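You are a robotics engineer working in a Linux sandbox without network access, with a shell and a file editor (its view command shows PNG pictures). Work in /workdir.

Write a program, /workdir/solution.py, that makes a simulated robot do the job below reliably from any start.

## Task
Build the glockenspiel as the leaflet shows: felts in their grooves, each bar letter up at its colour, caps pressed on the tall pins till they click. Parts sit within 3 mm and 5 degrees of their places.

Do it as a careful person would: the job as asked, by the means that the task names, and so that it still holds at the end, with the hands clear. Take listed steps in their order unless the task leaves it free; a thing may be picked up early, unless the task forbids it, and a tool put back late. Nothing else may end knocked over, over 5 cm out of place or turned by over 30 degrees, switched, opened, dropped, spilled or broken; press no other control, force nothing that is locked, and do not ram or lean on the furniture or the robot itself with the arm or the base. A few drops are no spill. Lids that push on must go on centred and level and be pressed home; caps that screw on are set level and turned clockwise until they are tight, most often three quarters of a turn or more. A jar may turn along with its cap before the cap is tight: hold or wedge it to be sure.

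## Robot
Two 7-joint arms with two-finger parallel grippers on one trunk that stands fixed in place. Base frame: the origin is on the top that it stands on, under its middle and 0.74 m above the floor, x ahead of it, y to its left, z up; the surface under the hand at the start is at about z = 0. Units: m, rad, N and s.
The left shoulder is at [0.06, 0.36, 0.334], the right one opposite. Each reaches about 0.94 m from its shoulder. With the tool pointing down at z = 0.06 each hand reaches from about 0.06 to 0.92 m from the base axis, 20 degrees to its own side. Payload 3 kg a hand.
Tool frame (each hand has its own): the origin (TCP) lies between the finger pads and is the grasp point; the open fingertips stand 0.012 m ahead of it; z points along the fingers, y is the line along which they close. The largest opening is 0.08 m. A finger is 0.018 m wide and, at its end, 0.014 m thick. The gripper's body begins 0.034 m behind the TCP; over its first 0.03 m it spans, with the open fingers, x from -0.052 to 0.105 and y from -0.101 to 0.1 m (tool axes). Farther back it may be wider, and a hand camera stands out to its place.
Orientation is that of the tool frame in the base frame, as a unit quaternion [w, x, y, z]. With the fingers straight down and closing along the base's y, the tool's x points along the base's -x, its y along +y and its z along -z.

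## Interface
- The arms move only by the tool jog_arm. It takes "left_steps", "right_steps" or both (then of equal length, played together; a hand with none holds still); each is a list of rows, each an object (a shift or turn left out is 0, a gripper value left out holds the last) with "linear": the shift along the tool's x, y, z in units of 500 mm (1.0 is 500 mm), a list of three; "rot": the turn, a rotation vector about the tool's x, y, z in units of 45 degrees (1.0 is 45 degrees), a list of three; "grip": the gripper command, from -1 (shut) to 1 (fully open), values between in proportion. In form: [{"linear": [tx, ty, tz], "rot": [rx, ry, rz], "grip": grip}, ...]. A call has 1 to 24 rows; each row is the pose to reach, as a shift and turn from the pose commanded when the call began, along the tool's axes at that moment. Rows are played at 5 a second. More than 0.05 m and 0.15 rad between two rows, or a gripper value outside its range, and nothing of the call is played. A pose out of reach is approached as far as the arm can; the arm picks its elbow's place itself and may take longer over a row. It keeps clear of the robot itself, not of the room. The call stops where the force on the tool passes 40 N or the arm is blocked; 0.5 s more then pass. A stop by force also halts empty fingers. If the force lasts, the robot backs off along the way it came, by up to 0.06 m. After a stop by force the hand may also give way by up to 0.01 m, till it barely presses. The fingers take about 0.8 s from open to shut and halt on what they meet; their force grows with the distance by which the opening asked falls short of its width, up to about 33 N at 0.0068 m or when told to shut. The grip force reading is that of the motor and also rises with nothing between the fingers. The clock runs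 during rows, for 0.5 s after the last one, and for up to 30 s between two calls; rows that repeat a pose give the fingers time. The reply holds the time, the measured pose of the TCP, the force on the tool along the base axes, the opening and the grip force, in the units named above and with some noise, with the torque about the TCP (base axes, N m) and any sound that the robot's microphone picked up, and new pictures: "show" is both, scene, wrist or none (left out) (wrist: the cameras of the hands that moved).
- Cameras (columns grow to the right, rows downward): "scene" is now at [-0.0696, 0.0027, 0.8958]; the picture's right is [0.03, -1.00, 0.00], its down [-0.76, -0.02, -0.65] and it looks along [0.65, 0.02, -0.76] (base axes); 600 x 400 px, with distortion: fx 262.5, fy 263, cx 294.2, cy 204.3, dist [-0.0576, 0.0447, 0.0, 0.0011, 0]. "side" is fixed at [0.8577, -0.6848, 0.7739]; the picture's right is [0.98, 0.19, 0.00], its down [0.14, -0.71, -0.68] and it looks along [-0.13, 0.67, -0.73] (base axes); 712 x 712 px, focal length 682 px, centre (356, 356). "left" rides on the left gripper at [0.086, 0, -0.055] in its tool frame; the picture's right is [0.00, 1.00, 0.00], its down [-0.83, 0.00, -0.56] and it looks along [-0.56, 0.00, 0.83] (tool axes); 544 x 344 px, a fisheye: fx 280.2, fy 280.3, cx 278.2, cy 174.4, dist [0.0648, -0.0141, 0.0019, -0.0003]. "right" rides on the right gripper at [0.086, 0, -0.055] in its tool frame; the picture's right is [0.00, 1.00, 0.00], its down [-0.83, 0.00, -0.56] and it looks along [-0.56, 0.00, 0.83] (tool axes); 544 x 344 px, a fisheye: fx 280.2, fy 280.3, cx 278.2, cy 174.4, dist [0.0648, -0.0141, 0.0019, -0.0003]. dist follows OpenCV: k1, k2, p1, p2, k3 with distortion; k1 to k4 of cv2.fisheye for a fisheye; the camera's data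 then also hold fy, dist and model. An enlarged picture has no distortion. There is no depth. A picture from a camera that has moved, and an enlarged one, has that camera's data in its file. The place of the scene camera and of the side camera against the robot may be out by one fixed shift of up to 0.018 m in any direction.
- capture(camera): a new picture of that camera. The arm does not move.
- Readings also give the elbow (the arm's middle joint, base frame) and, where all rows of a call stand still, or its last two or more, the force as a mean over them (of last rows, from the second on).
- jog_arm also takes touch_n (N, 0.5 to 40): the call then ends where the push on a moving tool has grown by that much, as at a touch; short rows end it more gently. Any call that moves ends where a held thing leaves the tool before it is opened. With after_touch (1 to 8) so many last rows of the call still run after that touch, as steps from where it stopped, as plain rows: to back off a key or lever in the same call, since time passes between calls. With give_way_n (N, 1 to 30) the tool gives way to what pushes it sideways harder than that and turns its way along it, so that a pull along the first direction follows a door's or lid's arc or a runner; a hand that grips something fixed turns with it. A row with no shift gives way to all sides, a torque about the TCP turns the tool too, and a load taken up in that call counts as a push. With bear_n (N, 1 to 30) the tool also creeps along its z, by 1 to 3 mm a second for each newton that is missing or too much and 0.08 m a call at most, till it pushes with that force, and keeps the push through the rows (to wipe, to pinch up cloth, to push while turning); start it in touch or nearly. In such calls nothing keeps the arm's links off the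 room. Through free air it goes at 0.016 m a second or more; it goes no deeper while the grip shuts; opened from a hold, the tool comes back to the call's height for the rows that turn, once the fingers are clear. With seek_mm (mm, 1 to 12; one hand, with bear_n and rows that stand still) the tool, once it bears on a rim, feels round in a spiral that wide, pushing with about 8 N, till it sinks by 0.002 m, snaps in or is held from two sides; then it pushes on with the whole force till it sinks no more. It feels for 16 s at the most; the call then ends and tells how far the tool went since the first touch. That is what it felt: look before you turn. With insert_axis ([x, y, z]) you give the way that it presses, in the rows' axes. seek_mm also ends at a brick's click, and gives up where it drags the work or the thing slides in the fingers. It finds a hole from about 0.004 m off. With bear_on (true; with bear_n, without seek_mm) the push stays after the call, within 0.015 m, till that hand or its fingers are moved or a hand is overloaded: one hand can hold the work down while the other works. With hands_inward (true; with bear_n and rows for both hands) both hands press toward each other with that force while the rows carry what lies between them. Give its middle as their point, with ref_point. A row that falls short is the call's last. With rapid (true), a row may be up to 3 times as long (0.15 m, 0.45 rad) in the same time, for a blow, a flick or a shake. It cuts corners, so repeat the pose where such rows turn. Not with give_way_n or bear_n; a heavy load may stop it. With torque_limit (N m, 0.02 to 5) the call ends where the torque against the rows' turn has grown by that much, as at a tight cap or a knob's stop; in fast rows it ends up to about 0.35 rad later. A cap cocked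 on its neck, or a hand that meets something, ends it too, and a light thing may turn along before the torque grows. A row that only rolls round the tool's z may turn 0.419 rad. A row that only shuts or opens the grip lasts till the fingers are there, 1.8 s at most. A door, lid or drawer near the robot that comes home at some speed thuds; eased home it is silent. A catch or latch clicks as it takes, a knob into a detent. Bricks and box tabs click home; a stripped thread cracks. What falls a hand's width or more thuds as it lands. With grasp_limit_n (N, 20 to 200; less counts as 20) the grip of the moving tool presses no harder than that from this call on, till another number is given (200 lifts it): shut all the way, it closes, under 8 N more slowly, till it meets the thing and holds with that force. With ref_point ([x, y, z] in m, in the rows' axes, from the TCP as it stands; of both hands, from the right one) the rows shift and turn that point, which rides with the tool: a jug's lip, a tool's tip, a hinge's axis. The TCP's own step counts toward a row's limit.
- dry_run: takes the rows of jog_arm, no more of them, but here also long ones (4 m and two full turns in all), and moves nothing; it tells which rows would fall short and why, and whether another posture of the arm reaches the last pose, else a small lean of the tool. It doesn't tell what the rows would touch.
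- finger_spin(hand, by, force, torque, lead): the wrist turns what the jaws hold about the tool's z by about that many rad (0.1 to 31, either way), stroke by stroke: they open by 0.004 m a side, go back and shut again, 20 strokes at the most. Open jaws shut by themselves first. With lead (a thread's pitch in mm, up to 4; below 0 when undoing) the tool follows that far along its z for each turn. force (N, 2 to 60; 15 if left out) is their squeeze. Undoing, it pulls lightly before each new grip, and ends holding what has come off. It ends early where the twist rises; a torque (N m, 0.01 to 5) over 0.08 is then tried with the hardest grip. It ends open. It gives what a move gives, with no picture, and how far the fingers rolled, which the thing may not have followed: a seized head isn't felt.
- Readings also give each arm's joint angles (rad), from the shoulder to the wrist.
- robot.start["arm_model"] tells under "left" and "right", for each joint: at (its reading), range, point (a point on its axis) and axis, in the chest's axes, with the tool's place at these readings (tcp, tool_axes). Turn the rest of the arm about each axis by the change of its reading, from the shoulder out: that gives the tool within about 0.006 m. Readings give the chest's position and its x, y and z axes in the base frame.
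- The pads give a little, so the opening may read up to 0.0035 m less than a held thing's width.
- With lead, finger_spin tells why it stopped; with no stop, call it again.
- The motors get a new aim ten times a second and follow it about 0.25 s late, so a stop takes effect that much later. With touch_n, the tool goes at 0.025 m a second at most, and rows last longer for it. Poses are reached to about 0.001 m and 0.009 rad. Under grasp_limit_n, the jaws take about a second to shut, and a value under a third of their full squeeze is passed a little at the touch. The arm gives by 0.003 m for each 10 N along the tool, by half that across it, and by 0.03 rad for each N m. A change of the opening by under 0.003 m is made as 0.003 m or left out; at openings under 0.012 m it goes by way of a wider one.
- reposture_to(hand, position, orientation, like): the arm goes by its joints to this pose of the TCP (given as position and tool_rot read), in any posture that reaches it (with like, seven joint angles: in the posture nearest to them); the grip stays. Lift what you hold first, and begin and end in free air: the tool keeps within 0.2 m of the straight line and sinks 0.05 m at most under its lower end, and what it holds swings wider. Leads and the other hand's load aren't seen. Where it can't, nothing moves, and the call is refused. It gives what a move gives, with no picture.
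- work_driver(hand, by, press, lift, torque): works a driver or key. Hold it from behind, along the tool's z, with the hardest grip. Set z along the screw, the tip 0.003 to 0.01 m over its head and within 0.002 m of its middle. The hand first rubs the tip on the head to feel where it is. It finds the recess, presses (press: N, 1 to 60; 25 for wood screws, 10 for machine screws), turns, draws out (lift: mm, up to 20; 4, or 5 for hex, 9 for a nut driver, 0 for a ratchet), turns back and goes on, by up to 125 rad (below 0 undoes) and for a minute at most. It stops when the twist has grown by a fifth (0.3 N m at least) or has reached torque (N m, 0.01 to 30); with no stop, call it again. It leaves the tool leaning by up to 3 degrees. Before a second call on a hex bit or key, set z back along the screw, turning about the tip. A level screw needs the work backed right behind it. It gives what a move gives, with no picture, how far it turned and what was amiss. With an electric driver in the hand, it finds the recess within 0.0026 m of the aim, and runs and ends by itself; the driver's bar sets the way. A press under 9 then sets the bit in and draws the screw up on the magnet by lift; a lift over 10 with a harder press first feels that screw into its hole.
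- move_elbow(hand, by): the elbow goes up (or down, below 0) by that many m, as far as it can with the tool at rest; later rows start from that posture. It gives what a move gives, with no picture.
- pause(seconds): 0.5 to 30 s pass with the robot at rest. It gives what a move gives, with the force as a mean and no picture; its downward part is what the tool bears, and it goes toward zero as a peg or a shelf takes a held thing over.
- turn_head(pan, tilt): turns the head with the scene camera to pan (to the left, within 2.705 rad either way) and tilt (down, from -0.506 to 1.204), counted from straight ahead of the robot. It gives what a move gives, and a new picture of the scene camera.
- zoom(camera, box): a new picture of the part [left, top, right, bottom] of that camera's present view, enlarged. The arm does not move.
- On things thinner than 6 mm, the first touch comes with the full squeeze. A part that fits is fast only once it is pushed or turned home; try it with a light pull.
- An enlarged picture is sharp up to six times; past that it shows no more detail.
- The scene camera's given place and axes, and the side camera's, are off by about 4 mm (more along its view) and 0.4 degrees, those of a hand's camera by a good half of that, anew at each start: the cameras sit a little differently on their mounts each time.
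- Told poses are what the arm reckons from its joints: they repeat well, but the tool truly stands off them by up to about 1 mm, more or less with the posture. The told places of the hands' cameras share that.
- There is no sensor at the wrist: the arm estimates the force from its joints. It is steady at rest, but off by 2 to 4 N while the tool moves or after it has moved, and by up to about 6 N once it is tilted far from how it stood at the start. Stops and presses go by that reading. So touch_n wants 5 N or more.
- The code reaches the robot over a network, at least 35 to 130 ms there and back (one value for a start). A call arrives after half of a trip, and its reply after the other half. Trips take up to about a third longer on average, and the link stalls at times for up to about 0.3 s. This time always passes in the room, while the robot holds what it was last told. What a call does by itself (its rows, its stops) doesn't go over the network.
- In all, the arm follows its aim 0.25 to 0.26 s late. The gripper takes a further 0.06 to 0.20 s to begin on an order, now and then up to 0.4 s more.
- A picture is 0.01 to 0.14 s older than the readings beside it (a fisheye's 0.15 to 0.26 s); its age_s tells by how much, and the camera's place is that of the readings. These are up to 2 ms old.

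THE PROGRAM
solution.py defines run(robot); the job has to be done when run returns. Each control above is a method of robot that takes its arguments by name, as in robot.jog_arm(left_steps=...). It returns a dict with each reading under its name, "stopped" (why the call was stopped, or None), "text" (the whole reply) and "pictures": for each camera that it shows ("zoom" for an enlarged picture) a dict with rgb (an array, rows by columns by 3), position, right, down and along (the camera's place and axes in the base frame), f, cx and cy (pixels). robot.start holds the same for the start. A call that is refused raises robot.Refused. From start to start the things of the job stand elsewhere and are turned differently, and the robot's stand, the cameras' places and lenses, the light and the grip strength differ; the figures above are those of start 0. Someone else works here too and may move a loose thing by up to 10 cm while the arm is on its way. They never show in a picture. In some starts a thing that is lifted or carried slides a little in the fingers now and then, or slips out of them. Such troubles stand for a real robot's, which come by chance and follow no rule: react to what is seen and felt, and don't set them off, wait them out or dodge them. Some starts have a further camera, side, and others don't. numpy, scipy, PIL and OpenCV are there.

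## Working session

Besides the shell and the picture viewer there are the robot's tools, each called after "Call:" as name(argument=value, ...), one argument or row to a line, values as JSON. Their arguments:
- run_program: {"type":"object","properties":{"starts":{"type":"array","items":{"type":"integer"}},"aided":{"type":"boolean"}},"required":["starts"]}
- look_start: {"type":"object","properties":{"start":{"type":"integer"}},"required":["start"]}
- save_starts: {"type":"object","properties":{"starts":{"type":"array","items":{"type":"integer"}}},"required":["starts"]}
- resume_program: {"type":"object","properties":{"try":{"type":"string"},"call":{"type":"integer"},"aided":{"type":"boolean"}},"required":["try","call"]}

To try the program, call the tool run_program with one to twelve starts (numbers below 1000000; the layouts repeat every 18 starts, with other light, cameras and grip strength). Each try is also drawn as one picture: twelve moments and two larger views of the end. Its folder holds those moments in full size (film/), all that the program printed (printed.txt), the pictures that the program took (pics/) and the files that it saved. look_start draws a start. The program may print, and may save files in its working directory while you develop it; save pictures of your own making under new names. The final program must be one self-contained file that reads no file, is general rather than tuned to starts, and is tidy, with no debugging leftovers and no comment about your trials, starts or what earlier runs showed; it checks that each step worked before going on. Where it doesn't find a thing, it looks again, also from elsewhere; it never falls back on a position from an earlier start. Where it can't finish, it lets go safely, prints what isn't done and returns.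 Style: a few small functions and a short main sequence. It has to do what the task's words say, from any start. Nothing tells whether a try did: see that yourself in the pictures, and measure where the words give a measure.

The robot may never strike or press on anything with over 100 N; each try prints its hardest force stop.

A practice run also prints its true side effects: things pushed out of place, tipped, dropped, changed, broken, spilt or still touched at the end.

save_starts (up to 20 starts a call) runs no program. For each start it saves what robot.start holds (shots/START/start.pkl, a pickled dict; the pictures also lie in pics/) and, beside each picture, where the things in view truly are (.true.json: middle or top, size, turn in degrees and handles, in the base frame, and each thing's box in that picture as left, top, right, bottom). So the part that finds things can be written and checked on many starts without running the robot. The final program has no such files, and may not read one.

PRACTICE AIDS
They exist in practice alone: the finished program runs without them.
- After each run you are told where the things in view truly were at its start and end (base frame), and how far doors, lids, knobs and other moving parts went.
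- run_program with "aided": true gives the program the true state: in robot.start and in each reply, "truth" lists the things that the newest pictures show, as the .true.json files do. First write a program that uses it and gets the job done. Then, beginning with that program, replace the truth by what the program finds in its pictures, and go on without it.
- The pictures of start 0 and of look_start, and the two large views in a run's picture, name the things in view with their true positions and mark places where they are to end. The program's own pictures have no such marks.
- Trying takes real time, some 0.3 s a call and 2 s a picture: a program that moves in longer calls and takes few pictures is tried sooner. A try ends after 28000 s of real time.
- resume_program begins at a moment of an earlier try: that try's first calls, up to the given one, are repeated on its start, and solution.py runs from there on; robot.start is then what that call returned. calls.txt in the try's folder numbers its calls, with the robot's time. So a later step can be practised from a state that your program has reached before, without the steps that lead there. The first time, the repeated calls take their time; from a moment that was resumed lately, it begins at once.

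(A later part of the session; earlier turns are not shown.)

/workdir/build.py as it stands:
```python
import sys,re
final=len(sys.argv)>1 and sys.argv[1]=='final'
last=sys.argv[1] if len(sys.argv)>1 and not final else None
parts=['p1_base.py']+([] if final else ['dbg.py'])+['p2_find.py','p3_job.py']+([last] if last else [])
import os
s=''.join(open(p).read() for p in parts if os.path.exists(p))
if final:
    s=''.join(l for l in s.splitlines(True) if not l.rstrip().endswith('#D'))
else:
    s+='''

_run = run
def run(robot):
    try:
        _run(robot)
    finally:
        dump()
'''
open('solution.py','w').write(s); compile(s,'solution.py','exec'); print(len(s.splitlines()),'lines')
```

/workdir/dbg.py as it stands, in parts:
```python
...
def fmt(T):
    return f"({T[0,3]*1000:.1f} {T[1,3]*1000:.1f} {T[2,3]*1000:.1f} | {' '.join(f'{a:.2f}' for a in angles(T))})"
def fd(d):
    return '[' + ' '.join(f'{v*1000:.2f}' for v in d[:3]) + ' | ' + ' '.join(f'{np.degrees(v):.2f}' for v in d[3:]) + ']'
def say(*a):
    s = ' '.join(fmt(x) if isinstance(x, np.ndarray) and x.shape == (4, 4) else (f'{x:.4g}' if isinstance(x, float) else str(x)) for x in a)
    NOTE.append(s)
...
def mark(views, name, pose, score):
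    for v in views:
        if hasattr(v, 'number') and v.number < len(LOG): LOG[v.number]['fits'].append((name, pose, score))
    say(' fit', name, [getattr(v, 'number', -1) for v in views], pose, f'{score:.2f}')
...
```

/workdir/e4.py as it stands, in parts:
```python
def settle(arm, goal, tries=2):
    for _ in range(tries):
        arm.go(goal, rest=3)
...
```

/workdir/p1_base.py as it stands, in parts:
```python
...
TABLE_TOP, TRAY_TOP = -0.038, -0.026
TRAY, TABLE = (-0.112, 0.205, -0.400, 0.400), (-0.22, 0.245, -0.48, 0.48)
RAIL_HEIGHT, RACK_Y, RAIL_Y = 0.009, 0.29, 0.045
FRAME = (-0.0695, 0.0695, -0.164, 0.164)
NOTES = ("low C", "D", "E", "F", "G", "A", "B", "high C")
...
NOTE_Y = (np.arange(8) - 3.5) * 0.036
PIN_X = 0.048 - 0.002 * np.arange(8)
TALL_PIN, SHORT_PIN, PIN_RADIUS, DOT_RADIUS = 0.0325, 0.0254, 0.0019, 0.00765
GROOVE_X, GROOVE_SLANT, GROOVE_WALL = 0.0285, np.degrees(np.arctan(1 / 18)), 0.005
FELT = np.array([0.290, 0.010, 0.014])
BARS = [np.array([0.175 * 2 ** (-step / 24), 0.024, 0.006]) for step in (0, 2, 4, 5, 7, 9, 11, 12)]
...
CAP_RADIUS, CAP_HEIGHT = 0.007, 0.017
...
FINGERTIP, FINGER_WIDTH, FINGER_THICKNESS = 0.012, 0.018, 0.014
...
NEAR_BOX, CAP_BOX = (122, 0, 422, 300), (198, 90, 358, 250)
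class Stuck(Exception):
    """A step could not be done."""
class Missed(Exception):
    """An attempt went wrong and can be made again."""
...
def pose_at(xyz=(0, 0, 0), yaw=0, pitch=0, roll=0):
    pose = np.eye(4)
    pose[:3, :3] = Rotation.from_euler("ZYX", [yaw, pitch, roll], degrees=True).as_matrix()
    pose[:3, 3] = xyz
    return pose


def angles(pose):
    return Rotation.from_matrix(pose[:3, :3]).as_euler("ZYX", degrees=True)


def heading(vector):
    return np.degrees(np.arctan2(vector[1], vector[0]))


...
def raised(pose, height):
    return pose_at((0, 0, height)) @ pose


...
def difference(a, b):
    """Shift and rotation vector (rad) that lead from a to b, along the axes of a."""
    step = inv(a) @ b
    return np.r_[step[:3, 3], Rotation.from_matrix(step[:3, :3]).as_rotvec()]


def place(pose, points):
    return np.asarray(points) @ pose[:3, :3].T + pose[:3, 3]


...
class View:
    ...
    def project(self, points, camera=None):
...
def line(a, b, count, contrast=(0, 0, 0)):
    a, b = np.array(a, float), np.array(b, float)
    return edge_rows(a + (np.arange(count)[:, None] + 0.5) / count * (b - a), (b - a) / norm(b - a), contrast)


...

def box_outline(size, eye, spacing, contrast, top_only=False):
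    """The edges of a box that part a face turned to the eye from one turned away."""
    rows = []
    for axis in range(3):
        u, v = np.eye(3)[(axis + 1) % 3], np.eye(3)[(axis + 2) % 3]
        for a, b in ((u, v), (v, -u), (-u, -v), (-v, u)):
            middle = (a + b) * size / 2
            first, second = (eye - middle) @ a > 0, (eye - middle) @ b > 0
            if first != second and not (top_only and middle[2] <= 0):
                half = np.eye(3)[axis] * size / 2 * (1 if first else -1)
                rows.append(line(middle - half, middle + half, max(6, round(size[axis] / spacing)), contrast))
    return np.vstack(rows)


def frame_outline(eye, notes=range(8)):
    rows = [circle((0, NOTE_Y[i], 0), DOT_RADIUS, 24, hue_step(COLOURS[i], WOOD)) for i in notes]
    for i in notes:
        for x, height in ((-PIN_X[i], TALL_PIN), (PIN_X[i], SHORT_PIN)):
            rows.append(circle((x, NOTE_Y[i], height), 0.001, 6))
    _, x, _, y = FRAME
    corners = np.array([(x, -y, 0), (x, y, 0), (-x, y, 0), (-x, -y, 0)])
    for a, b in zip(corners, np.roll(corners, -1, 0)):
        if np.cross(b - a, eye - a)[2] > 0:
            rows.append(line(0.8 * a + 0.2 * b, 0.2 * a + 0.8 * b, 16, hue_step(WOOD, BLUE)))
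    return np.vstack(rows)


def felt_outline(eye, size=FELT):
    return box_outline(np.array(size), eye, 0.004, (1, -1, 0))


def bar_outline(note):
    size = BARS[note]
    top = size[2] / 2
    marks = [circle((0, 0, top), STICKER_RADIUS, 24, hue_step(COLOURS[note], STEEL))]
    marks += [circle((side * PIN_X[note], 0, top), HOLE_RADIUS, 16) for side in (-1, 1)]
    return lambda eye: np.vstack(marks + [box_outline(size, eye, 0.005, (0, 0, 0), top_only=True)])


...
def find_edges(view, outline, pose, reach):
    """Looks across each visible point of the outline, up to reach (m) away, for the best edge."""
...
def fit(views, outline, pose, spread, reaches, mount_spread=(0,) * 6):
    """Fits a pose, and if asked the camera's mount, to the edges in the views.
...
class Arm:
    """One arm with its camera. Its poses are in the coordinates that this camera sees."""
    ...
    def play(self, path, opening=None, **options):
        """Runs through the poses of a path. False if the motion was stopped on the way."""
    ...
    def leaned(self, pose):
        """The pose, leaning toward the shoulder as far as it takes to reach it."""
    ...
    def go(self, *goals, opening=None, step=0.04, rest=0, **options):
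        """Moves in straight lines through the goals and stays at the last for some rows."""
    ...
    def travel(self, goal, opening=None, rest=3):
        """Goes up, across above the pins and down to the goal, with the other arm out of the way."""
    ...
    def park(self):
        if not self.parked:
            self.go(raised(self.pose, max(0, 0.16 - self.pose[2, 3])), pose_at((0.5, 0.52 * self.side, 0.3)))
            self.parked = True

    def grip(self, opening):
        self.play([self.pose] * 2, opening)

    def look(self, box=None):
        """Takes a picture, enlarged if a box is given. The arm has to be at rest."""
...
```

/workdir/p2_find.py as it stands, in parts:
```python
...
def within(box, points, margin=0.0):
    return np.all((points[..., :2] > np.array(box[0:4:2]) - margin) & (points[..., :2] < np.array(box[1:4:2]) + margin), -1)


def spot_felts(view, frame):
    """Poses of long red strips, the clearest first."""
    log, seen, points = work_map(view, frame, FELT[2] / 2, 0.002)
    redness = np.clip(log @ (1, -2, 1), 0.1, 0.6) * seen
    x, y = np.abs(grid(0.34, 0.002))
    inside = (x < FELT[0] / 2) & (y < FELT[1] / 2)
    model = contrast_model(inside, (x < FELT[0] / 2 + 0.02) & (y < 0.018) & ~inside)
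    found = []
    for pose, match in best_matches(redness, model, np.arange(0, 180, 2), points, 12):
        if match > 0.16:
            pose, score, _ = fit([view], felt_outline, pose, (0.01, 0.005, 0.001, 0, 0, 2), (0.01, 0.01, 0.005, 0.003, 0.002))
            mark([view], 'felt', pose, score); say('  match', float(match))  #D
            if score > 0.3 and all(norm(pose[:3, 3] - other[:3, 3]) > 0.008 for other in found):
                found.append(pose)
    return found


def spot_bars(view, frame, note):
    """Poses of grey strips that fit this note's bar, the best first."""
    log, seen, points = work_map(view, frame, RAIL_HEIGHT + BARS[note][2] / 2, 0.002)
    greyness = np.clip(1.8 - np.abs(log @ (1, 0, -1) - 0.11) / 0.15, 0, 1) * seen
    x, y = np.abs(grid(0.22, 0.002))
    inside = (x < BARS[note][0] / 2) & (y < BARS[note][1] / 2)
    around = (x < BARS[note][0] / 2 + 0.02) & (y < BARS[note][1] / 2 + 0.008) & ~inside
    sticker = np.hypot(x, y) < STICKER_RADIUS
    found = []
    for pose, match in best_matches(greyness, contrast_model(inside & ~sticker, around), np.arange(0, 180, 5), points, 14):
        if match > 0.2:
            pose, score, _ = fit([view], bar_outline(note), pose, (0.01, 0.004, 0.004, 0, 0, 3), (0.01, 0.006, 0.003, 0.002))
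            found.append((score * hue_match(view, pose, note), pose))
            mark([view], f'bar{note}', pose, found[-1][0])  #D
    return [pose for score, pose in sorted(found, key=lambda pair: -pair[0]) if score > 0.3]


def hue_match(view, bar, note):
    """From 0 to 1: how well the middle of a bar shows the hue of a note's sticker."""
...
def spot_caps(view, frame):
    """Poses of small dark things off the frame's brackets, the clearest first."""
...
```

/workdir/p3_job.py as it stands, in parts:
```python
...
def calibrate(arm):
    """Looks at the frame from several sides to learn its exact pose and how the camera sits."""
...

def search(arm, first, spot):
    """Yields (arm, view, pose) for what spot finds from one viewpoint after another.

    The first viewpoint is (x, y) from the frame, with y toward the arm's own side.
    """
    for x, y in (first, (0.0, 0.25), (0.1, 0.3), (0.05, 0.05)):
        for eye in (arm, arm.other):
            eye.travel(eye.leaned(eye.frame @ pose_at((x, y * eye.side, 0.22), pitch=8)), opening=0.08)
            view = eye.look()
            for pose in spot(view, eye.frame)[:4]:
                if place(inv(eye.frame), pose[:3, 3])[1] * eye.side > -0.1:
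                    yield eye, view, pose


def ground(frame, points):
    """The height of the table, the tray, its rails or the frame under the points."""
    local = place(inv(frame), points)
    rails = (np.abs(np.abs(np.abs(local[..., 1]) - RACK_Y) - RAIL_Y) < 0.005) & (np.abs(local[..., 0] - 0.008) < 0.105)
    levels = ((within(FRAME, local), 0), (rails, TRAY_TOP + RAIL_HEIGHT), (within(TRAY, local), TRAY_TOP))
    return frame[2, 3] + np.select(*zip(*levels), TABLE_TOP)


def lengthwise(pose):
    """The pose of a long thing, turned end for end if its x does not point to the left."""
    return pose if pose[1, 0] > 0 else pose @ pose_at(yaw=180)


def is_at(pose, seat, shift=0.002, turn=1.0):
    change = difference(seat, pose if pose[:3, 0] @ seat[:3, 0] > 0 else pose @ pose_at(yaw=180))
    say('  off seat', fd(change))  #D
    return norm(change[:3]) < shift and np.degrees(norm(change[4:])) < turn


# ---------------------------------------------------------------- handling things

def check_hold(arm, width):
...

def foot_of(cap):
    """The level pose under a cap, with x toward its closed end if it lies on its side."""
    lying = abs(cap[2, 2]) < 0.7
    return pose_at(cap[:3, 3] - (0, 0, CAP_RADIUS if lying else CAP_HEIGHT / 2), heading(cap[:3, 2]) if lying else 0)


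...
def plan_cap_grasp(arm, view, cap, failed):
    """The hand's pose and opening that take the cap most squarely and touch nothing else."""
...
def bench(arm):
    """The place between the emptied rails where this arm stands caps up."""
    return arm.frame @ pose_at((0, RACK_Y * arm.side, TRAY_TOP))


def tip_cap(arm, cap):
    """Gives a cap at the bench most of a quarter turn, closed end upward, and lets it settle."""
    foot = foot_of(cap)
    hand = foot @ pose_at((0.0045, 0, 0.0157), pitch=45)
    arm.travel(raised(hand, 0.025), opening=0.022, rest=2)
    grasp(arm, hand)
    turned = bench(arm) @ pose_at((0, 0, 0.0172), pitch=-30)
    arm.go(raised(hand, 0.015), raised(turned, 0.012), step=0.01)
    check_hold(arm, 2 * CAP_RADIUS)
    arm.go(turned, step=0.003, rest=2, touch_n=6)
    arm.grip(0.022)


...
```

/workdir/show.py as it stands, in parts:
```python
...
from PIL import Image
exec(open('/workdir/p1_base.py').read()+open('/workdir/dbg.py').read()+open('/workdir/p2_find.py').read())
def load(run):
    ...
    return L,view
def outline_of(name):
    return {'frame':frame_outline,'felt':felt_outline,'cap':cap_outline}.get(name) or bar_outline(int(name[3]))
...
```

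```bash
cd /workdir && ls -l --time-style=full-iso runs/007_start0/pics/*.png runs/007_start0/*.* | awk '{print $7,$9}' | cut -c1-8,19- | sed 's#runs/007_start0/##' | tr '\n' ' '; tail -3 runs/007_start0/calls.txt; python3 show.py 7 2 1.3 12 13 15 16
```

```text
00:00:00 calls.txt 00:00:00 film.png 01:38:45 log.pkl 00:00:00 pics/000_left.png 00:00:00 pics/000_right.png 00:00:00 pics/000_scene.png 00:00:00 pics/000_side.png 00:00:00 pics/004_left.png 00:00:00 pics/006_zoom.png 00:00:00 pics/009_zoom.png 00:00:00 pics/013_zoom.png 00:00:00 pics/015_zoom.png 00:00:00 pics/018_zoom.png 00:00:00 pics/022_right.png 00:00:00 pics/024_zoom.png 00:00:00 pics/027_zoom.png 00:00:00 pics/031_zoom.png 00:00:00 pics/033_zoom.png 00:00:00 pics/036_zoom.png 00:00:00 pics/038_right.png 00:00:00 pics/041_zoom.png 00:00:00 pics/047_zoom.png 00:00:00 pics/057_zoom.png 00:00:00 pics/059_right.png 00:00:00 pics/063_right.png 00:00:00 pics/066_zoom.png 00:00:00 pics/072_zoom.png 00:00:00 pics/079_zoom.png 00:00:00 pics/087_zoom.png 00:00:00 pics/101_right.png 00:00:00 pics/103_zoom.png 00:00:00 pics/109_zoom.png 00:00:00 pics/116_zoom.png 00:00:00 pics/123_zoom.png 01:38:41 printed.txt 01:33:23 solution.py 01:38:45 trace.txt 106 200.0 s jog_arm
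107 201.2 s jog_arm
108 205.6 s jog_arm
```

View /workdir/tmp/m1.png

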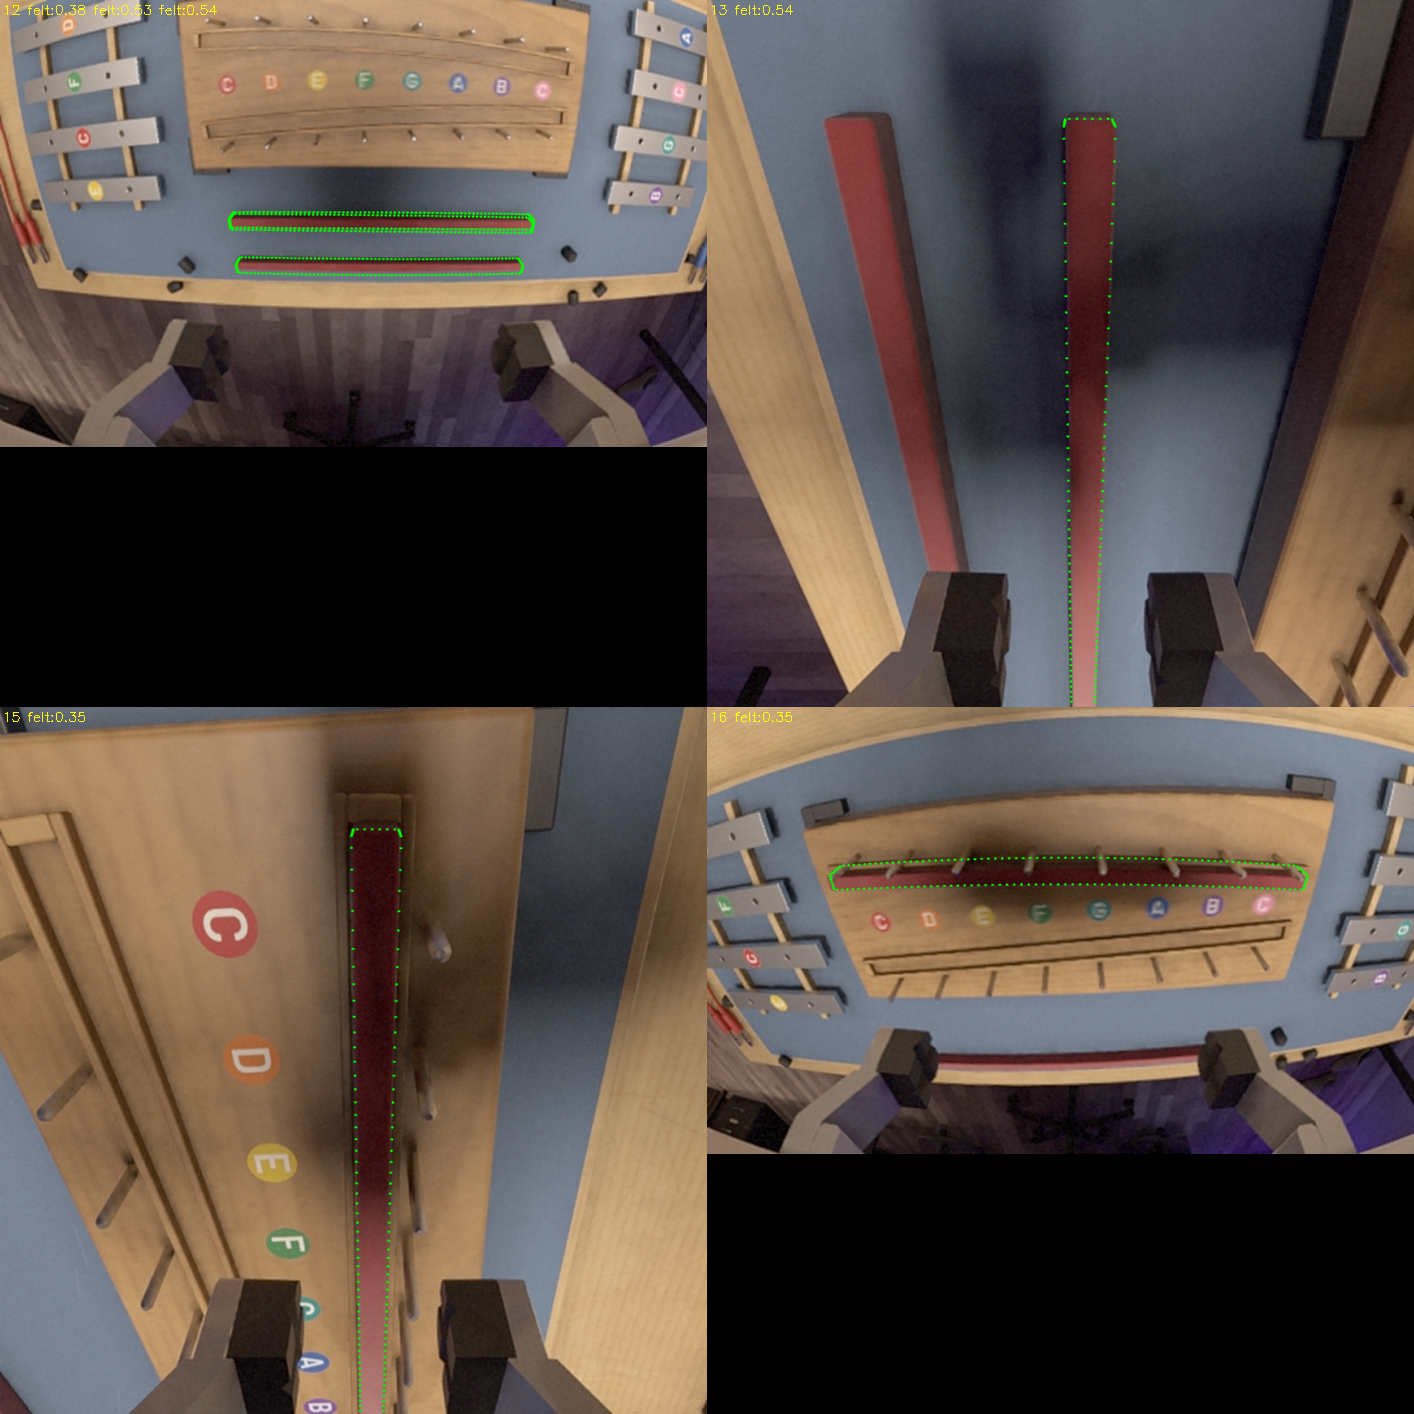

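```bash
cd /workdir && sed -i 's/return box_outline(np.array(size), eye, 0.004, (1, -1, 0))/return box_outline(np.array(size), eye, 0.004, (1, -1, 0), top_only=True)/' p1_base.py && python3 -c "
from show import *
L,view=load(7)
for a,b,g in ((13,12,pose_at((0.726,0.0116,0.0193),90)),(15,16,pose_at((0.5677,0.011,0.046),86.8)),(18,17,pose_at((0.7737,0.0105,0.019),90)),(23,22,pose_at((0.7745,0.01,0.019),90))):
    p,s,_=fit([view(b)],felt_outline,g,(0.01, 0.005, 0.001, 0, 0, 2), (0.01, 0.01, 0.005, 0.003, 0.002)); print('wide',fmt(p),round(s,2))
    p,s,_=fit([view(a),view(b)],felt_outline,p,(0.005, 0.005, 0.003, 0, 1, 2), (0.006, 0.004, 0.002, 0.001)); print('  both',fmt(p),round(s,2))
print(fmt(L[13]['frame']), fmt(L[13]['frame']@pose_at((-GROOVE_X,0,0.007),90-GROOVE_SLANT)))
for n in (14,19,20,24):
    v=view(n); size=(FELT[0],v.opening,FELT[2]); p,s,_=fit([v],lambda e:felt_outline(e,size),v.hand@pose_at((0.072,0,-0.012)),(0.005, 0.0003, 0.001, 0, 1, 0.3), (0.006, 0.004, 0.002, 0.001, 0.0006)); print(n,fmt(inv(v.hand)@p),round(s,2))
"
```

```text
wide (723.3 10.7 18.1 | 90.12 0.00 0.00) 0.93
  both (723.5 10.7 17.8 | 90.09 0.04 -0.00) 0.82
wide (566.6 9.6 45.2 | 87.04 0.00 0.00) 0.86
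  both (567.3 8.4 43.7 | 87.18 -0.31 -0.00) 0.53
wide (770.3 10.5 18.0 | 90.10 0.00 0.00) 0.95
  both (770.4 10.7 17.9 | 89.99 0.18 -0.00) 0.8
wide (771.1 9.9 17.9 | 89.81 0.00 0.00) 0.97
  both (771.3 10.1 17.6 | 89.71 0.15 -0.00) 0.79
(596.2 10.9 39.2 | 0.07 0.00 0.00) (567.7 10.9 46.2 | 86.89 0.00 0.00)
14 (72.1 0.1 -12.3 | -0.10 -0.42 0.00) 0.83
19 (72.0 0.1 -12.0 | -0.09 0.05 -0.00) 0.85
20 (72.1 0.1 -12.1 | -0.15 0.03 -0.00) 0.83
24 (72.2 0.1 -12.5 | -0.11 -0.98 0.00) 0.75
```

```bash
cd /workdir && python3 -c "
from show import *
L,view=load(7)
for size in ((0.290,0.010,0.014),(0.289,0.0096,0.0134),(0.289,0.0093,0.013),(0.2885,0.0093,0.0126)):
  print(size)
  for a,b,g in ((13,12,pose_at((0.726,0.0116,0.0193),90)),(15,16,pose_at((0.5677,0.011,0.046),86.8)),(18,17,pose_at((0.7737,0.0105,0.019),90)),(23,22,pose_at((0.7745,0.01,0.019),90))):
    O=lambda e:felt_outline(e,size)
    p,s,_=fit([view(a),view(b)],O,g,(0.005, 0.005, 0.003, 0, 1, 2), (0.006, 0.004, 0.002, 0.001)); print('  both',fmt(p),round(s,2))
v=view(15); p=pose_at((0.5677,0.0109,0.0462),86.89)
for n in (15,16):
    v=view(n); pts,pix,out,tr,sc=find_edges(v,felt_outline,p,0.002)
    m=np.sum((pix-v.project(place(p,pts)))*out,1)/sc*1000
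    print(n,np.round(m[::4],1),np.round(tr[::4],1))
"
```

```text
(0.29, 0.01, 0.014)
  both (723.5 10.8 17.8 | 90.09 0.04 0.00) 0.82
  both (567.3 8.5 43.7 | 87.16 -0.25 -0.00) 0.53
  both (770.4 10.7 17.9 | 90.00 0.17 -0.00) 0.79
  both (771.3 10.1 17.7 | 89.71 0.15 -0.00) 0.79
(0.289, 0.0096, 0.0134)
  both (723.2 10.5 19.0 | 90.19 -0.12 -0.00) 0.72
  both (567.3 8.3 44.5 | 87.22 -0.36 -0.00) 0.64
  both (770.0 10.3 19.1 | 90.17 -0.09 -0.00) 0.67
  both (770.8 9.6 18.9 | 89.93 -0.18 0.00) 0.69
(0.289, 0.0093, 0.013)
  both (723.3 10.8 19.4 | 90.05 0.14 0.00) 0.64
  both (567.3 8.4 44.9 | 87.18 -0.29 -0.00) 0.73
  both (770.1 10.6 19.4 | 90.03 0.12 0.00) 0.59
  both (770.9 9.8 19.3 | 89.79 0.03 -0.00) 0.61
(0.2885, 0.0093, 0.0126)
  both (723.1 10.4 20.0 | 90.19 -0.14 -0.00) 0.69
  both (567.3 8.4 45.1 | 87.19 -0.30 -0.00) 0.73
  both (769.8 10.2 20.1 | 90.21 -0.15 -0.00) 0.67
  both (770.6 9.5 19.9 | 89.94 -0.20 0.00) 0.67
15 [ 0.5  0.2  0.4 -0.  -0.9 -0.3 -0.7 -0.6 -0.8 -0.9 -0.7 -0.8 -0.8 -1.
 -0.2 -0.1 -0.3 -0.5 -0.4 -0.3 -0.5 -0.5 -0.7 -0.8 -1.  -0.9  1. ] [0.4 0.4 0.5 0.6 0.7 0.8 1.  1.  1.  1.  1.  1.  1.  1.  1.  1.  1.  1.
 1.  1.  1.  0.9 0.6 0.6 0.5 0.4 0.5]
16 [-1.  -1.1 -1.2 -1.  -1.2 -1.5 -1.4 -1.2 -1.8 -1.7 -1.8 -1.5 -1.6 -1.9
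 -1.5 -1.5 -1.4 -1.6 -3.1 -2.3  0.3] [1.  1.  1.  1.  1.  1.  1.  1.  1.  1.  1.  1.  1.  1.  1.  1.  1.  1.
 0.7 0.5 1. ]
```

```bash
cd /workdir && python3 - <<'E'
s=open('p1_base.py').read()
s=s.replace('''def felt_outline(eye, size=FELT):
    return box_outline(np.array(size), eye, 0.004, (1, -1, 0), top_only=True)
''','''def felt_outline(eye, width=FELT[1]):
    return top_outline(np.array([FELT[0], width, FELT[2]]) - (0.001, 0.0003, 0.0006), eye, 0.004, (1, -1, 0))
''')
a=s.index('def box_outline'); b=s.index('def frame_outline')
s=s[:a]+'''def top_outline(size, eye, spacing, contrast):
    """The edges of a box's top behind which the eye sees the background."""
    corners = np.array([(1, -1, 1), (1, 1, 1), (-1, 1, 1), (-1, -1, 1)]) * size / 2
    rows = [line(a, b, max(6, round(norm(b - a) / spacing)), contrast)
            for a, b in zip(corners, np.roll(corners, -1, 0)) if np.cross(b - a, eye - a)[2] > 0]
    return np.vstack(rows)


'''+s[b:]
s=s.replace("box_outline(size, eye, 0.005, (0, 0, 0), top_only=True)","top_outline(size, eye, 0.005, (0, 0, 0))")
open('p1_base.py','w').write(s)

s=open('p2_find.py').read()
s=s.replace('''def spot_felts(''','''def ground(frame, points):
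    """The height of the table, the tray, its rails or the frame under the points."""
    local = place(inv(frame), points)
    rails = (np.abs(np.abs(np.abs(local[..., 1]) - RACK_Y) - RAIL_Y) < 0.005) & (np.abs(local[..., 0] - 0.008) < 0.105)
    levels = ((within(FRAME, local), 0), (rails, TRAY_TOP + RAIL_HEIGHT), (within(TRAY, local), TRAY_TOP))
    return frame[2, 3] + np.select(*zip(*levels), TABLE_TOP)


def along_ray(view, pose, height):
    """The pose, slid along the camera's line of sight to a height."""
    ray = pose[:3, 3] - view.camera[:3, 3]
    return pose_at(ray * (height - pose[2, 3]) / ray[2]) @ pose


def onto_frame(view, frame, pose, rise):
    """The pose as it would be at this rise over the frame if it is seen against the frame."""
    lifted = along_ray(view, pose, frame[2, 3] + rise)
    return lifted if within(FRAME, place(inv(frame), lifted[:3, 3])) else pose


def spot_felts(''')
s=s.replace('''            pose, score, _ = fit([view], felt_outline, pose, (0.01, 0.005, 0.001, 0, 0, 2), (0.01, 0.01, 0.005, 0.003, 0.002))
''','''            pose, score, _ = fit([view], felt_outline, onto_frame(view, frame, pose, FELT[2] / 2),
                                 (0.01, 0.005, 0.001, 0, 0, 2), (0.015, 0.01, 0.005, 0.003, 0.002))
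''').replace("if score > 0.3 and all","if score > 0.5 and all")
s=s.replace('''            pose, score, _ = fit([view], bar_outline(note), pose, (0.01, 0.004, 0.004, 0, 0, 3), (0.01, 0.006, 0.003, 0.002))
''','''            pose, score, _ = fit([view], bar_outline(note), onto_frame(view, frame, pose, FELT[2] + BARS[note][2] / 2),
                                 (0.01, 0.004, 0.004, 0, 0, 3), (0.01, 0.006, 0.003, 0.002))
''')
open('p2_find.py','w').write(s)

s=open('p3_job.py').read()
head=s[:s.index('def search(')]
caps=s[s.index('def foot_of('):s.index('def tip_cap(')]
open('p3_job.py','w').write(head+'''def locate(arm, part):
    """Looks for a part from one viewpoint after another. Returns the arm that has it in view, and its pose."""
    for x, y in (part.viewpoint, (0.0, 0.25), (0.1, 0.3), (0.05, 0.05)):
        for eye in (arm, arm.other):
            eye.travel(eye.leaned(eye.frame @ pose_at((x, y * eye.side, 0.22), pitch=8)), opening=0.08)
            view = eye.look()
            guesses = [pose for pose in part.spot(view, eye.frame)
                       if place(inv(eye.frame), pose[:3, 3])[1] * eye.side > -0.15]
            for guess in guesses[:3]:
                pose = part.measure(eye, guess, view)
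                if pose is not None:
                    return eye, pose
    raise Stuck(f"{part.name} was not found")


def lengthwise(pose):
    """The pose of a long thing, turned end for end if its x points to the right or back to the robot."""
    return pose if pose[0, 0] + pose[1, 0] > 0 else pose @ pose_at(yaw=180)


def is_near(pose, seat, limits):
    """Whether a long thing is off its seat by less than the limits (m, degrees) on all six counts."""
    change = difference(lengthwise(seat), lengthwise(pose))
    say('  off seat', fd(change))  #D
    return np.all(np.abs(np.r_[change[:3], np.degrees(change[3:])]) < limits)


# ---------------------------------------------------------------- handling things

def check_hold(arm, width):
    if not width - 0.004 < arm.opening < width + 0.002:
        raise Missed(f"the fingers are {arm.opening * 1000:.0f} mm apart, not {width * 1000:.0f}")


def grasp(arm, hand):
    """Comes down to the pose, feeling for anything in the way, and shuts the fingers."""
    if not arm.go(hand, step=0.005, rest=1, touch_n=7):
        if arm.pose[2, 3] > hand[2, 3] + 0.005:
            raise Missed("the fingers met something on the way down")
        arm.go(raised(arm.pose, 0.001))
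    arm.grip(0)


def put_down(arm, hand, opening):
    arm.travel(raised(hand, 0.012), rest=0)
    arm.go(hand, step=0.004, rest=1, touch_n=6)
    arm.grip(opening)


# ---------------------------------------------------------------- the parts
# Each part can spot itself in a wide view, measure its pose from close by, tell whether it is
# home, and make one move toward home, which returns the pose where it should lie afterwards.

class Felt:
    viewpoint, hold = (0.06, 0.02), pose_at((-0.072, 0, 0.012))

    def __init__(self, side, laid=None):
        self.name, self.laid = "the near felt" if side < 0 else "the far felt", laid
        self.seat = pose_at((side * GROOVE_X, 0, FELT[2] / 2), 90 + side * GROOVE_SLANT)

    def spot(self, view, frame):
        felts = [felt for felt in spot_felts(view, frame)
                 if self.laid is None or not is_near(felt, frame @ self.laid.seat, (0.02, 0.007, 0.01, 9, 9, 2))]
        return sorted(felts, key=lambda felt: norm(felt[:2, 3] - frame[:2, 3]))

    def measure(self, arm, guess, across=None):
        """Looks across the felt, unless that has been done, and then along it."""
        guess = lengthwise(guess)
        if across is None:
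            arm.travel(arm.leaned(raised(guess @ pose_at(yaw=-90), 0.13)), opening=0.08)
            across = arm.look()
        arm.travel(arm.leaned(raised(guess @ self.hold, 0.06)), opening=0.026)
        views = [arm.look(NEAR_BOX), across]
        felt, score, _ = fit(views, felt_outline, guess, (0.005, 0.005, 0.003, 0, 1, 2), (0.006, 0.004, 0.002, 0.001))
        mark(views, 'felt', felt, score)  #D
        return felt if score > 0.4 else None

    def is_home(self, arm, felt):
        return is_near(felt, raised(arm.frame @ self.seat, -0.001), (0.004, 0.0015, 0.0025, 5, 0.65, 0.7))

    def in_hand(self, arm, guess):
        check_hold(arm, FELT[1])
        view = arm.look(NEAR_BOX)
        felt, score, _ = fit([view], lambda eye: felt_outline(eye, arm.opening + 0.0003), view.hand @ guess,
                             (0.005, 0.0003, 0.001, 0, 1, 0.3), (0.006, 0.004, 0.002, 0.001, 0.0006))
        mark([view], 'felt', felt, score); say('  in hand', inv(view.hand) @ felt)  #D
        if score < 0.4:
            raise Missed("it does not lie in the fingers as it should")
        return inv(view.hand) @ felt

    def tuck(self, arm, held):
        """Dips one lower edge into the groove, slides it into the groove's corner and rolls it upright."""
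        foot = pose_at((0, 0, -FELT[2] / 2))
        seat = arm.frame @ self.seat @ foot
        above, dipped, *path = (seat @ pose_at(np.array(mm) / 1000, roll=roll) @ inv(held @ foot) for *mm, roll in (
            (2.2, 2.2, 14, 8), (2.2, 2.2, 2.8, 8), (-2.2, -2.0, 2.8, 8), (-1.5, -1.0, 0.5, 3), (0, 0, -2, 0)))
        arm.go(above, dipped, step=0.003, rest=1, touch_n=7)
        if arm.pose[2, 3] < dipped[2, 3] + 0.0035:
            arm.go(*path, step=0.0015, rest=2)
        say('  depth', 1000 * (arm.pose[2, 3] - path[-1][2, 3]))  #D
        return arm.pose[2, 3] < path[-1][2, 3] + 0.003

    def move(self, arm, felt):
        seat, held, hand = arm.frame @ self.seat, inv(self.hold), arm.leaned(felt @ self.hold)
        grasp(arm, hand)
        for _ in range(3):
            arm.travel(raised(seat @ inv(held), 0.02))
            held = self.in_hand(arm, held)
            if self.tuck(arm, held):
                arm.go(seat @ inv(held))
                arm.grip(0.018)
                return seat
        put_down(arm, hand, 0.018)
        return felt


class Bar:
    viewpoint, hold = (-0.01, RACK_Y), pose_at((0, 0, 0.0093))

    def __init__(self, note):
        self.name, self.note, self.outline = f"bar {NOTES[note]}", note, bar_outline(note)
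        self.seat = pose_at((0, NOTE_Y[note], FELT[2] + BARS[note][2] / 2))

    def spot(self, view, frame):
        return spot_bars(view, frame, self.note)

    def measure(self, arm, guess, _=None):
        """Looks along the bar and makes sure by its holes, length and colour that it is this one."""
        guess = lengthwise(guess)
        arm.travel(arm.leaned(raised(guess @ self.hold, 0.055)), opening=0.04)
        view = arm.look(NEAR_BOX)
        fits = [fit([view], bar_outline(note), guess, (0.005, 0.005, 0.004, 1, 1, 2), (0.005, 0.003, 0.001, 0.0006))
                for note in range(8)]
        scores = [score * hue_match(view, pose, note) for note, (pose, score, _) in enumerate(fits)]
        mark([view], f'bar{self.note}', fits[self.note][0], scores[self.note]); say('  scores', np.round(scores, 2))  #D
        return fits[self.note][0] if scores[self.note] > max(0.35, 0.95 * max(scores)) else None

    def is_home(self, arm, bar):
        return is_near(bar, arm.frame @ self.seat, (0.002, 0.002, 0.0025, 4, 2.5, 3))

    def in_hand(self, arm, guess):
        check_hold(arm, BARS[self.note][1])
        view = arm.look(NEAR_BOX)
        bar, score, _ = fit([view], self.outline, view.hand @ guess, (0.004, 0.0005, 0.002, 1, 2, 1), (0.005, 0.003, 0.001, 0.0006))
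        mark([view], f'bar{self.note}', bar, score); say('  in hand', inv(view.hand) @ bar)  #D
        if score < 0.4:
            raise Missed("it does not lie in the fingers as it should")
        return inv(view.hand) @ bar

    def move(self, arm, bar):
        """Lowers the bar over its pins until the fingertips are just above its neighbour."""
        seat, held, hand = arm.frame @ self.seat, inv(self.hold), arm.leaned(bar @ self.hold)
        grasp(arm, hand)
        for _ in range(3):
            arm.travel(raised(seat @ inv(held), 0.026))
            held = self.in_hand(arm, held)
            above = raised(seat @ inv(held), 0.024)
            low = raised(above, seat[2, 3] + BARS[self.note][2] / 2 + FINGERTIP + 0.0005 - above[2, 3])
            arm.go(above, above, low, step=0.003, rest=1, touch_n=6)
            if arm.pose[2, 3] < low[2, 3] + 0.002:
                arm.grip(0.03)
                return seat
        put_down(arm, hand, 0.034)
        return bar


'''+caps+'''class Cap:
    viewpoint = (0.1, 0.3)

    def __init__(self, note):
        self.name, self.view, self.failed = f"the cap of {NOTES[note]}", None, []
        self.over = pose_at((-PIN_X[note], NOTE_Y[note], TALL_PIN + CAP_HEIGHT / 2))
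        self.seat = raised(self.over, -0.011)

    def spot(self, view, frame):
        return spot_caps(view, frame)

    def measure(self, arm, guess, _=None):
        """Fits every way that a cap can lie or stand to the dark spot nearest to the guess."""
        x, y, _ = place(inv(arm.frame), guess[:3, 3])
        behind_step = x > TRAY[1] - 0.012 and abs(y) < TRAY[3]
        arm.travel(arm.leaned(pose_at(guess[:3, 3] + (0, 0, 0.06), -90 * arm.side if behind_step else 0)), opening=0.04)
        self.view = view = arm.look(CAP_BOX)
        if norm(guess[:3, 3] - (arm.frame @ self.seat)[:3, 3]) < 0.001:
            cap, score, _ = fit([view], cap_outline, guess, (0.0002, 0.0002, 0.004, 0, 0, 0), (0.004, 0.002, 0.001, 0.0005))
            mark([view], 'cap', cap, score)  #D
            return cap if score > 0.45 else None
        spots = sorted(spot_caps(view, arm.frame), key=lambda spot: norm(spot[:3, 3] - guess[:3, 3]))
        if not spots:
            return None
        fits = []
        for level in arm.frame[2, 3] + np.array([TRAY_TOP, TABLE_TOP]):
            for yaw, pitch in [(yaw, 90) for yaw in range(0, 360, 30)] + [(0, 0), (0, 180)]:
                start = along_ray(view, pose_at(spots[0][:3, 3], yaw, pitch), level + (CAP_RADIUS if pitch == 90 else CAP_HEIGHT / 2))
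                spread = (0.0005, 0.003, 0.003, 20, 1, 0) if pitch == 90 else (0.003, 0.003, 0.0005, 0, 0, 0)
                fits.append(fit([view], cap_outline, start, spread, (0.003, 0.002, 0.001, 0.0005))[:2])
        cap, score = max(fits, key=lambda pair: pair[1])
        mark([view], 'cap', cap, score); say('  local', np.round(place(inv(arm.frame), cap[:3, 3]) * 1000, 1), 'axis', round(heading(cap[:3, 2])), round(cap[2, 2], 2), 'next', round(max(s for p, s in fits if p[:3, 2] @ cap[:3, 2] < 0.7), 2))  #D
        return cap if score > 0.45 else None

    def is_home(self, arm, cap):
        say('  cap off', np.round(1000 * place(inv(arm.frame @ self.seat), cap[:3, 3]), 1))  #D
        return norm(cap[:3, 3] - (arm.frame @ self.seat)[:3, 3]) < 0.01

    def tip(self, arm, cap):
        """Gives a cap at the bench most of a quarter turn, closed end upward, and lets it settle."""
        hand = foot_of(cap) @ pose_at((0.0045, 0, 0.0157), pitch=45)
        tipped = bench(arm) @ pose_at((0, 0, 0.0172), pitch=-30)
        arm.go(raised(hand, 0.05), raised(hand, 0.015), opening=0.022, rest=1)
        grasp(arm, hand)
        arm.go(raised(hand, 0.015), raised(tipped, 0.012), step=0.01)
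        check_hold(arm, 2 * CAP_RADIUS)
        arm.go(tipped, step=0.003, rest=1, touch_n=6)
        arm.grip(0.022)

    def press(self, arm, held):
        """Sets the held cap on its pin and presses it home."""
        over = arm.frame @ self.over
        arm.travel(raised(over @ inv(held), 0.004))
        check_hold(arm, 2 * CAP_RADIUS)
        view = arm.look(NEAR_BOX)
        cap, score, _ = fit([view], cap_outline, view.hand @ held, (0.002, 0.0003, 0.002, 0, 2, 0), (0.003, 0.002, 0.001, 0.0005))
        mark([view], 'cap', cap, score); say('  in hand', inv(view.hand) @ cap, held)  #D
        arm.go(raised(over @ inv(held), -0.013), step=0.002, rest=2, touch_n=6)
        say('  depth', 1000 * place(inv(over), (arm.pose @ held)[:3, 3]))  #D
        arm.play([arm.pose] * 10, bear_n=30, seek_mm=3)
        say('  depth', 1000 * place(inv(over), (arm.pose @ held)[:3, 3]))  #D
        arm.grip(0.02)

    def move(self, arm, cap):
        """Presses a standing cap on; tips one that lies ready at the bench; brings any other there."""
        foot = foot_of(cap)
        if cap[2, 2] < 0.7 and norm(foot[:3, 3] - bench(arm)[:3, 3]) < 0.02 and abs(angles(foot)[0]) < 20:
            self.tip(arm, cap)
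            return raised(bench(arm), CAP_RADIUS)
        hand, opening = plan_cap_grasp(arm, self.view, cap, self.failed)
        self.failed.append(angles(hand)[0])
        arm.go(raised(hand, 0.05), raised(hand, 0.022), opening=opening, rest=1)
        grasp(arm, hand)
        if arm.opening < 0.008:
            raise Missed("the fingers shut on nothing")
        self.failed.clear()
        if cap[2, 2] > 0.7 and hand[2, 2] > 0.9999 and norm(hand[:2, 3] - cap[:2, 3]) < 0.001:
            self.press(arm, pose_at((0, 0, cap[2, 3] - hand[2, 3])))
            return arm.frame @ self.seat
        put_down(arm, raised(bench(arm) @ inv(foot) @ hand, 0.0005), opening)
        return raised(bench(arm), CAP_RADIUS)


# ---------------------------------------------------------------- the job

def install(arm, part):
    """Finds, measures and moves a part until it is seen to be home."""
    expected = None
    say('=====', part.name)  #D
    for _ in range(7):
        try:
            pose = None if expected is None else part.measure(arm, expected)
            if pose is None:
                arm, pose = locate(arm, part)
            if part.is_home(arm, pose):
                return
            expected = part.move(arm, pose)
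        except Missed as miss:
            print(f"{part.name}: {miss}; looking again")
            say('MISSED', miss)  #D
            expected = None
            arm.grip(min(0.08, arm.opening + 0.008))
    raise Stuck(f"{part.name} could not be fitted")


def run(robot):
    left, right = Arm(robot, "left"), Arm(robot, "right")
    left.other, right.other = right, left
    near_felt = Felt(-1)
    steps = [(right, near_felt), (right, Felt(1, near_felt))]
    steps += [(right if note < 4 else left, Bar(note)) for note in range(8)]
    steps += [(right if note < 4 else left, Cap(note)) for note in reversed(range(8))]
    try:
        calibrate(left)
        calibrate(right)
        while steps:
            install(*steps[0])
            steps.pop(0)
    except (Stuck, Missed) as trouble:
        print(f"Stopped: {trouble}. Not done: {', '.join(part.name for _, part in steps)}.")
    left.park()
    right.park()
''')
E
sed -i "s/def outline_of(name):/def outline_of(name):/" show.py; python3 build.py
```

```text
913 lines
```

Call:
run_program(
  starts=[0,3],
)

```text
start 0: the program ran to its end; ended at 262 s after 137 calls; force stops 6, the hardest at 71 N; side effects: ps red a on the floor; ps red b on the floor; gl cap1 on the floor; gl cap3 on the floor; gl cap5 on the floor; gl cap6 on the floor; picture: runs/008_start0/film.png
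truly, at the start (base frame, m): felt strip middle [0.722, 0.01, 0.019], turned 90.0 degrees; felt strip middle [0.769, 0.01, 0.019], turned 90.0 degrees; low c chime bar middle [0.63, -0.28, 0.024], turned -180.0 degrees; d chime bar middle [0.52, -0.28, 0.024], turned -180.0 degrees; e chime bar middle [0.685, -0.28, 0.024], turned 180.0 degrees; f chime bar middle [0.575, -0.28, 0.024], turned -180.0 degrees; g chime bar middle [0.63, 0.3, 0.024], turned -180.0 degrees; a chime bar middle [0.52, 0.3, 0.024], turned -180.0 degrees; b chime bar middle [0.685, 0.3, 0.024], turned -180.0 degrees; high c chime bar middle [0.575, 0.3, 0.024], turned -180.0 degrees; pin cap middle [0.775, -0.194, 0.019], turned 129.0 degrees; pin cap middle [0.81, -0.222, 0.007], turned 117.0 degrees; pin cap middle [0.795, -0.354, 0.019], turned 130.0 degrees; pin cap middle [0.707, -0.4, 0.007], turned -4.0 degrees; pin cap middle [0.758, 0.21, 0.021], turned -90.0 degrees; pin cap middle [0.826, 0.244, 0.007], turned 110.0 degrees
truly, at the end (base frame, m): felt strip middle [0.645, 0.011, 0.051], turned 95.0 degrees; felt strip middle [0.834, -0.103, 0.019], turned 93.0 degrees; low c chime bar middle [0.71, -0.4, 0.024], turned -177.0 degrees; d chime bar middle [0.6, -0.405, 0.024], turned -177.0 degrees; e chime bar middle [0.766, -0.397, 0.024], turned -177.0 degrees; f chime bar middle [0.655, -0.403, 0.024], turned -177.0 degrees; g chime bar middle [0.678, 0.179, 0.024], turned -177.0 degrees; a chime bar middle [0.569, 0.173, 0.024], turned -177.0 degrees; b chime bar middle [0.732, 0.182, 0.024], turned -176.0 degrees; high c chime bar middle [0.623, 0.176, 0.024], turned -177.0 degrees; pin cap middle [0.862, -0.32, 0.019], turned -52.0 degrees; pin cap middle [1.537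, -0.46, -0.733], turned 20.0 degrees; pin cap middle [0.872, -0.458, 0.019], turned 136.0 degrees; pin cap middle [0.454, -1.108, -0.733], turned 106.0 degrees; pin cap middle [0.811, 0.096, 0.021], turned -87.0 degrees; pin cap middle [1.516, -0.44, -0.733], turned 37.0 degrees
the near felt: the fingers met something on the way down; looking again
the near felt: the right arm stopped: stopped in row 5 (right hand): the held thing left the tool; the commanded pose is now the measured one; looking again
the far felt: the right arm stopped: stopped in row 4 (right hand): the force on the tool passed its limit at 40 N (the readings are from after the stop); the commanded pose is now the measured one; looking again
the far felt: the right arm stopped: stopped in row 7 (right hand): the force on the tool passed its limit at 71 N (the readings are from after the stop); the commanded pose is now the measured one; looking again
the far felt: the right arm stopped: stopped in row 4 (right hand): the force on the tool passed its limit at 52 N (the readings are from after the stop); the commanded pose is now the measured one; looking again
the far felt: the right arm stopped: stopped in row 4 (right hand): the force on the tool passed its limit at 45 N (the readings are from after the stop); the commanded pose is now the measured one; looking again
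the far felt: the fingers are 13 mm apart, not 10; looking again
the far felt: the right arm stopped: stopped in row 4 (right hand): the force on the tool passed its limit at 40 N (the readings are from after the stop); the commanded pose is now the measured one; looking again
the far felt: the right arm stopped: stopped in row 4 (right hand): the force on the tool passed its limit at 40 N (the readings are from after the stop); the commanded pose is now the measured one; looking again
Stopped: the far felt could not be fitted. Not done: the far felt, bar low C, bar D, bar E, bar F, bar G, bar A, bar B, bar high C, the cap of high C, the cap of B, the cap of A, the cap of G, the cap of F, the cap of E, the cap of D, the cap of low C.

start 3: the program ran to its end; ended at 573 s after 306 calls; force stops 0; side effects: none; picture: runs/008_start3/film.png
truly, at the start (base frame, m): felt strip middle [0.722, 0.01, 0.019], turned 90.0 degrees; felt strip middle [0.769, 0.01, 0.019], turned 90.0 degrees; low c chime bar middle [0.63, -0.28, 0.024], turned 180.0 degrees; d chime bar middle [0.52, -0.28, 0.024], turned 180.0 degrees; e chime bar middle [0.685, -0.28, 0.024], turned 180.0 degrees; f chime bar middle [0.575, -0.28, 0.024], turned 180.0 degrees; g chime bar middle [0.63, 0.3, 0.024], turned 180.0 degrees; a chime bar middle [0.52, 0.3, 0.024], turned 180.0 degrees; b chime bar middle [0.685, 0.3, 0.024], turned 180.0 degrees; high c chime bar middle [0.575, 0.3, 0.024], turned 180.0 degrees; pin cap middle [0.758, -0.19, 0.021], turned -90.0 degrees; pin cap middle [0.73, -0.219, 0.019], turned -29.0 degrees; pin cap middle [0.787, -0.31, 0.019], turned 158.0 degrees; pin cap middle [0.786, -0.415, 0.007], turned -14.0 degrees; pin cap middle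 [0.816, 0.236, 0.007], turned -25.0 degrees; pin cap middle [0.816, 0.284, 0.007], turned 40.0 degrees
truly, at the end (base frame, m): felt strip middle [0.566, 0.011, 0.045], turned 87.0 degrees; felt strip middle [0.623, 0.01, 0.045], turned 93.0 degrees; low c chime bar middle [0.595, -0.116, 0.055], turned 90.0 degrees; d chime bar middle [0.595, -0.079, 0.055], turned 90.0 degrees; e chime bar middle [0.595, -0.044, 0.055], turned 90.0 degrees; f chime bar middle [0.595, -0.009, 0.055], turned 89.0 degrees; g chime bar middle [0.596, 0.028, 0.055], turned 90.0 degrees; a chime bar middle [0.596, 0.064, 0.055], turned 90.0 degrees; b chime bar middle [0.595, 0.099, 0.055], turned 90.0 degrees; high c chime bar middle [0.594, 0.136, 0.055], turned 90.0 degrees; pin cap middle [0.758, -0.19, 0.021], turned -90.0 degrees; pin cap middle [0.729, -0.222, 0.019], turned -116.0 degrees; pin cap middle [0.786, -0.313, 0.019], turned -117.0 degrees; pin cap middle [0.786, -0.415, 0.007], turned -14.0 degrees; pin cap middle [0.6, 0.299, 0.021], turned -152.0 degrees; pin cap middle [0.528, 0.278, 0.019], turned 150.0 degrees
the far felt: the fingers met something on the way down; looking again
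the far felt: the fingers met something on the way down; looking again
the cap of B: the fingers shut on nothing; looking again
the cap of B: the fingers met something on the way down; looking again
the cap of B: the fingers shut on nothing; looking again
Stopped: the cap of B could not be fitted. Not done: the cap of B, the cap of A, the cap of G, the cap of F, the cap of E, the cap of D, the cap of low C.
```

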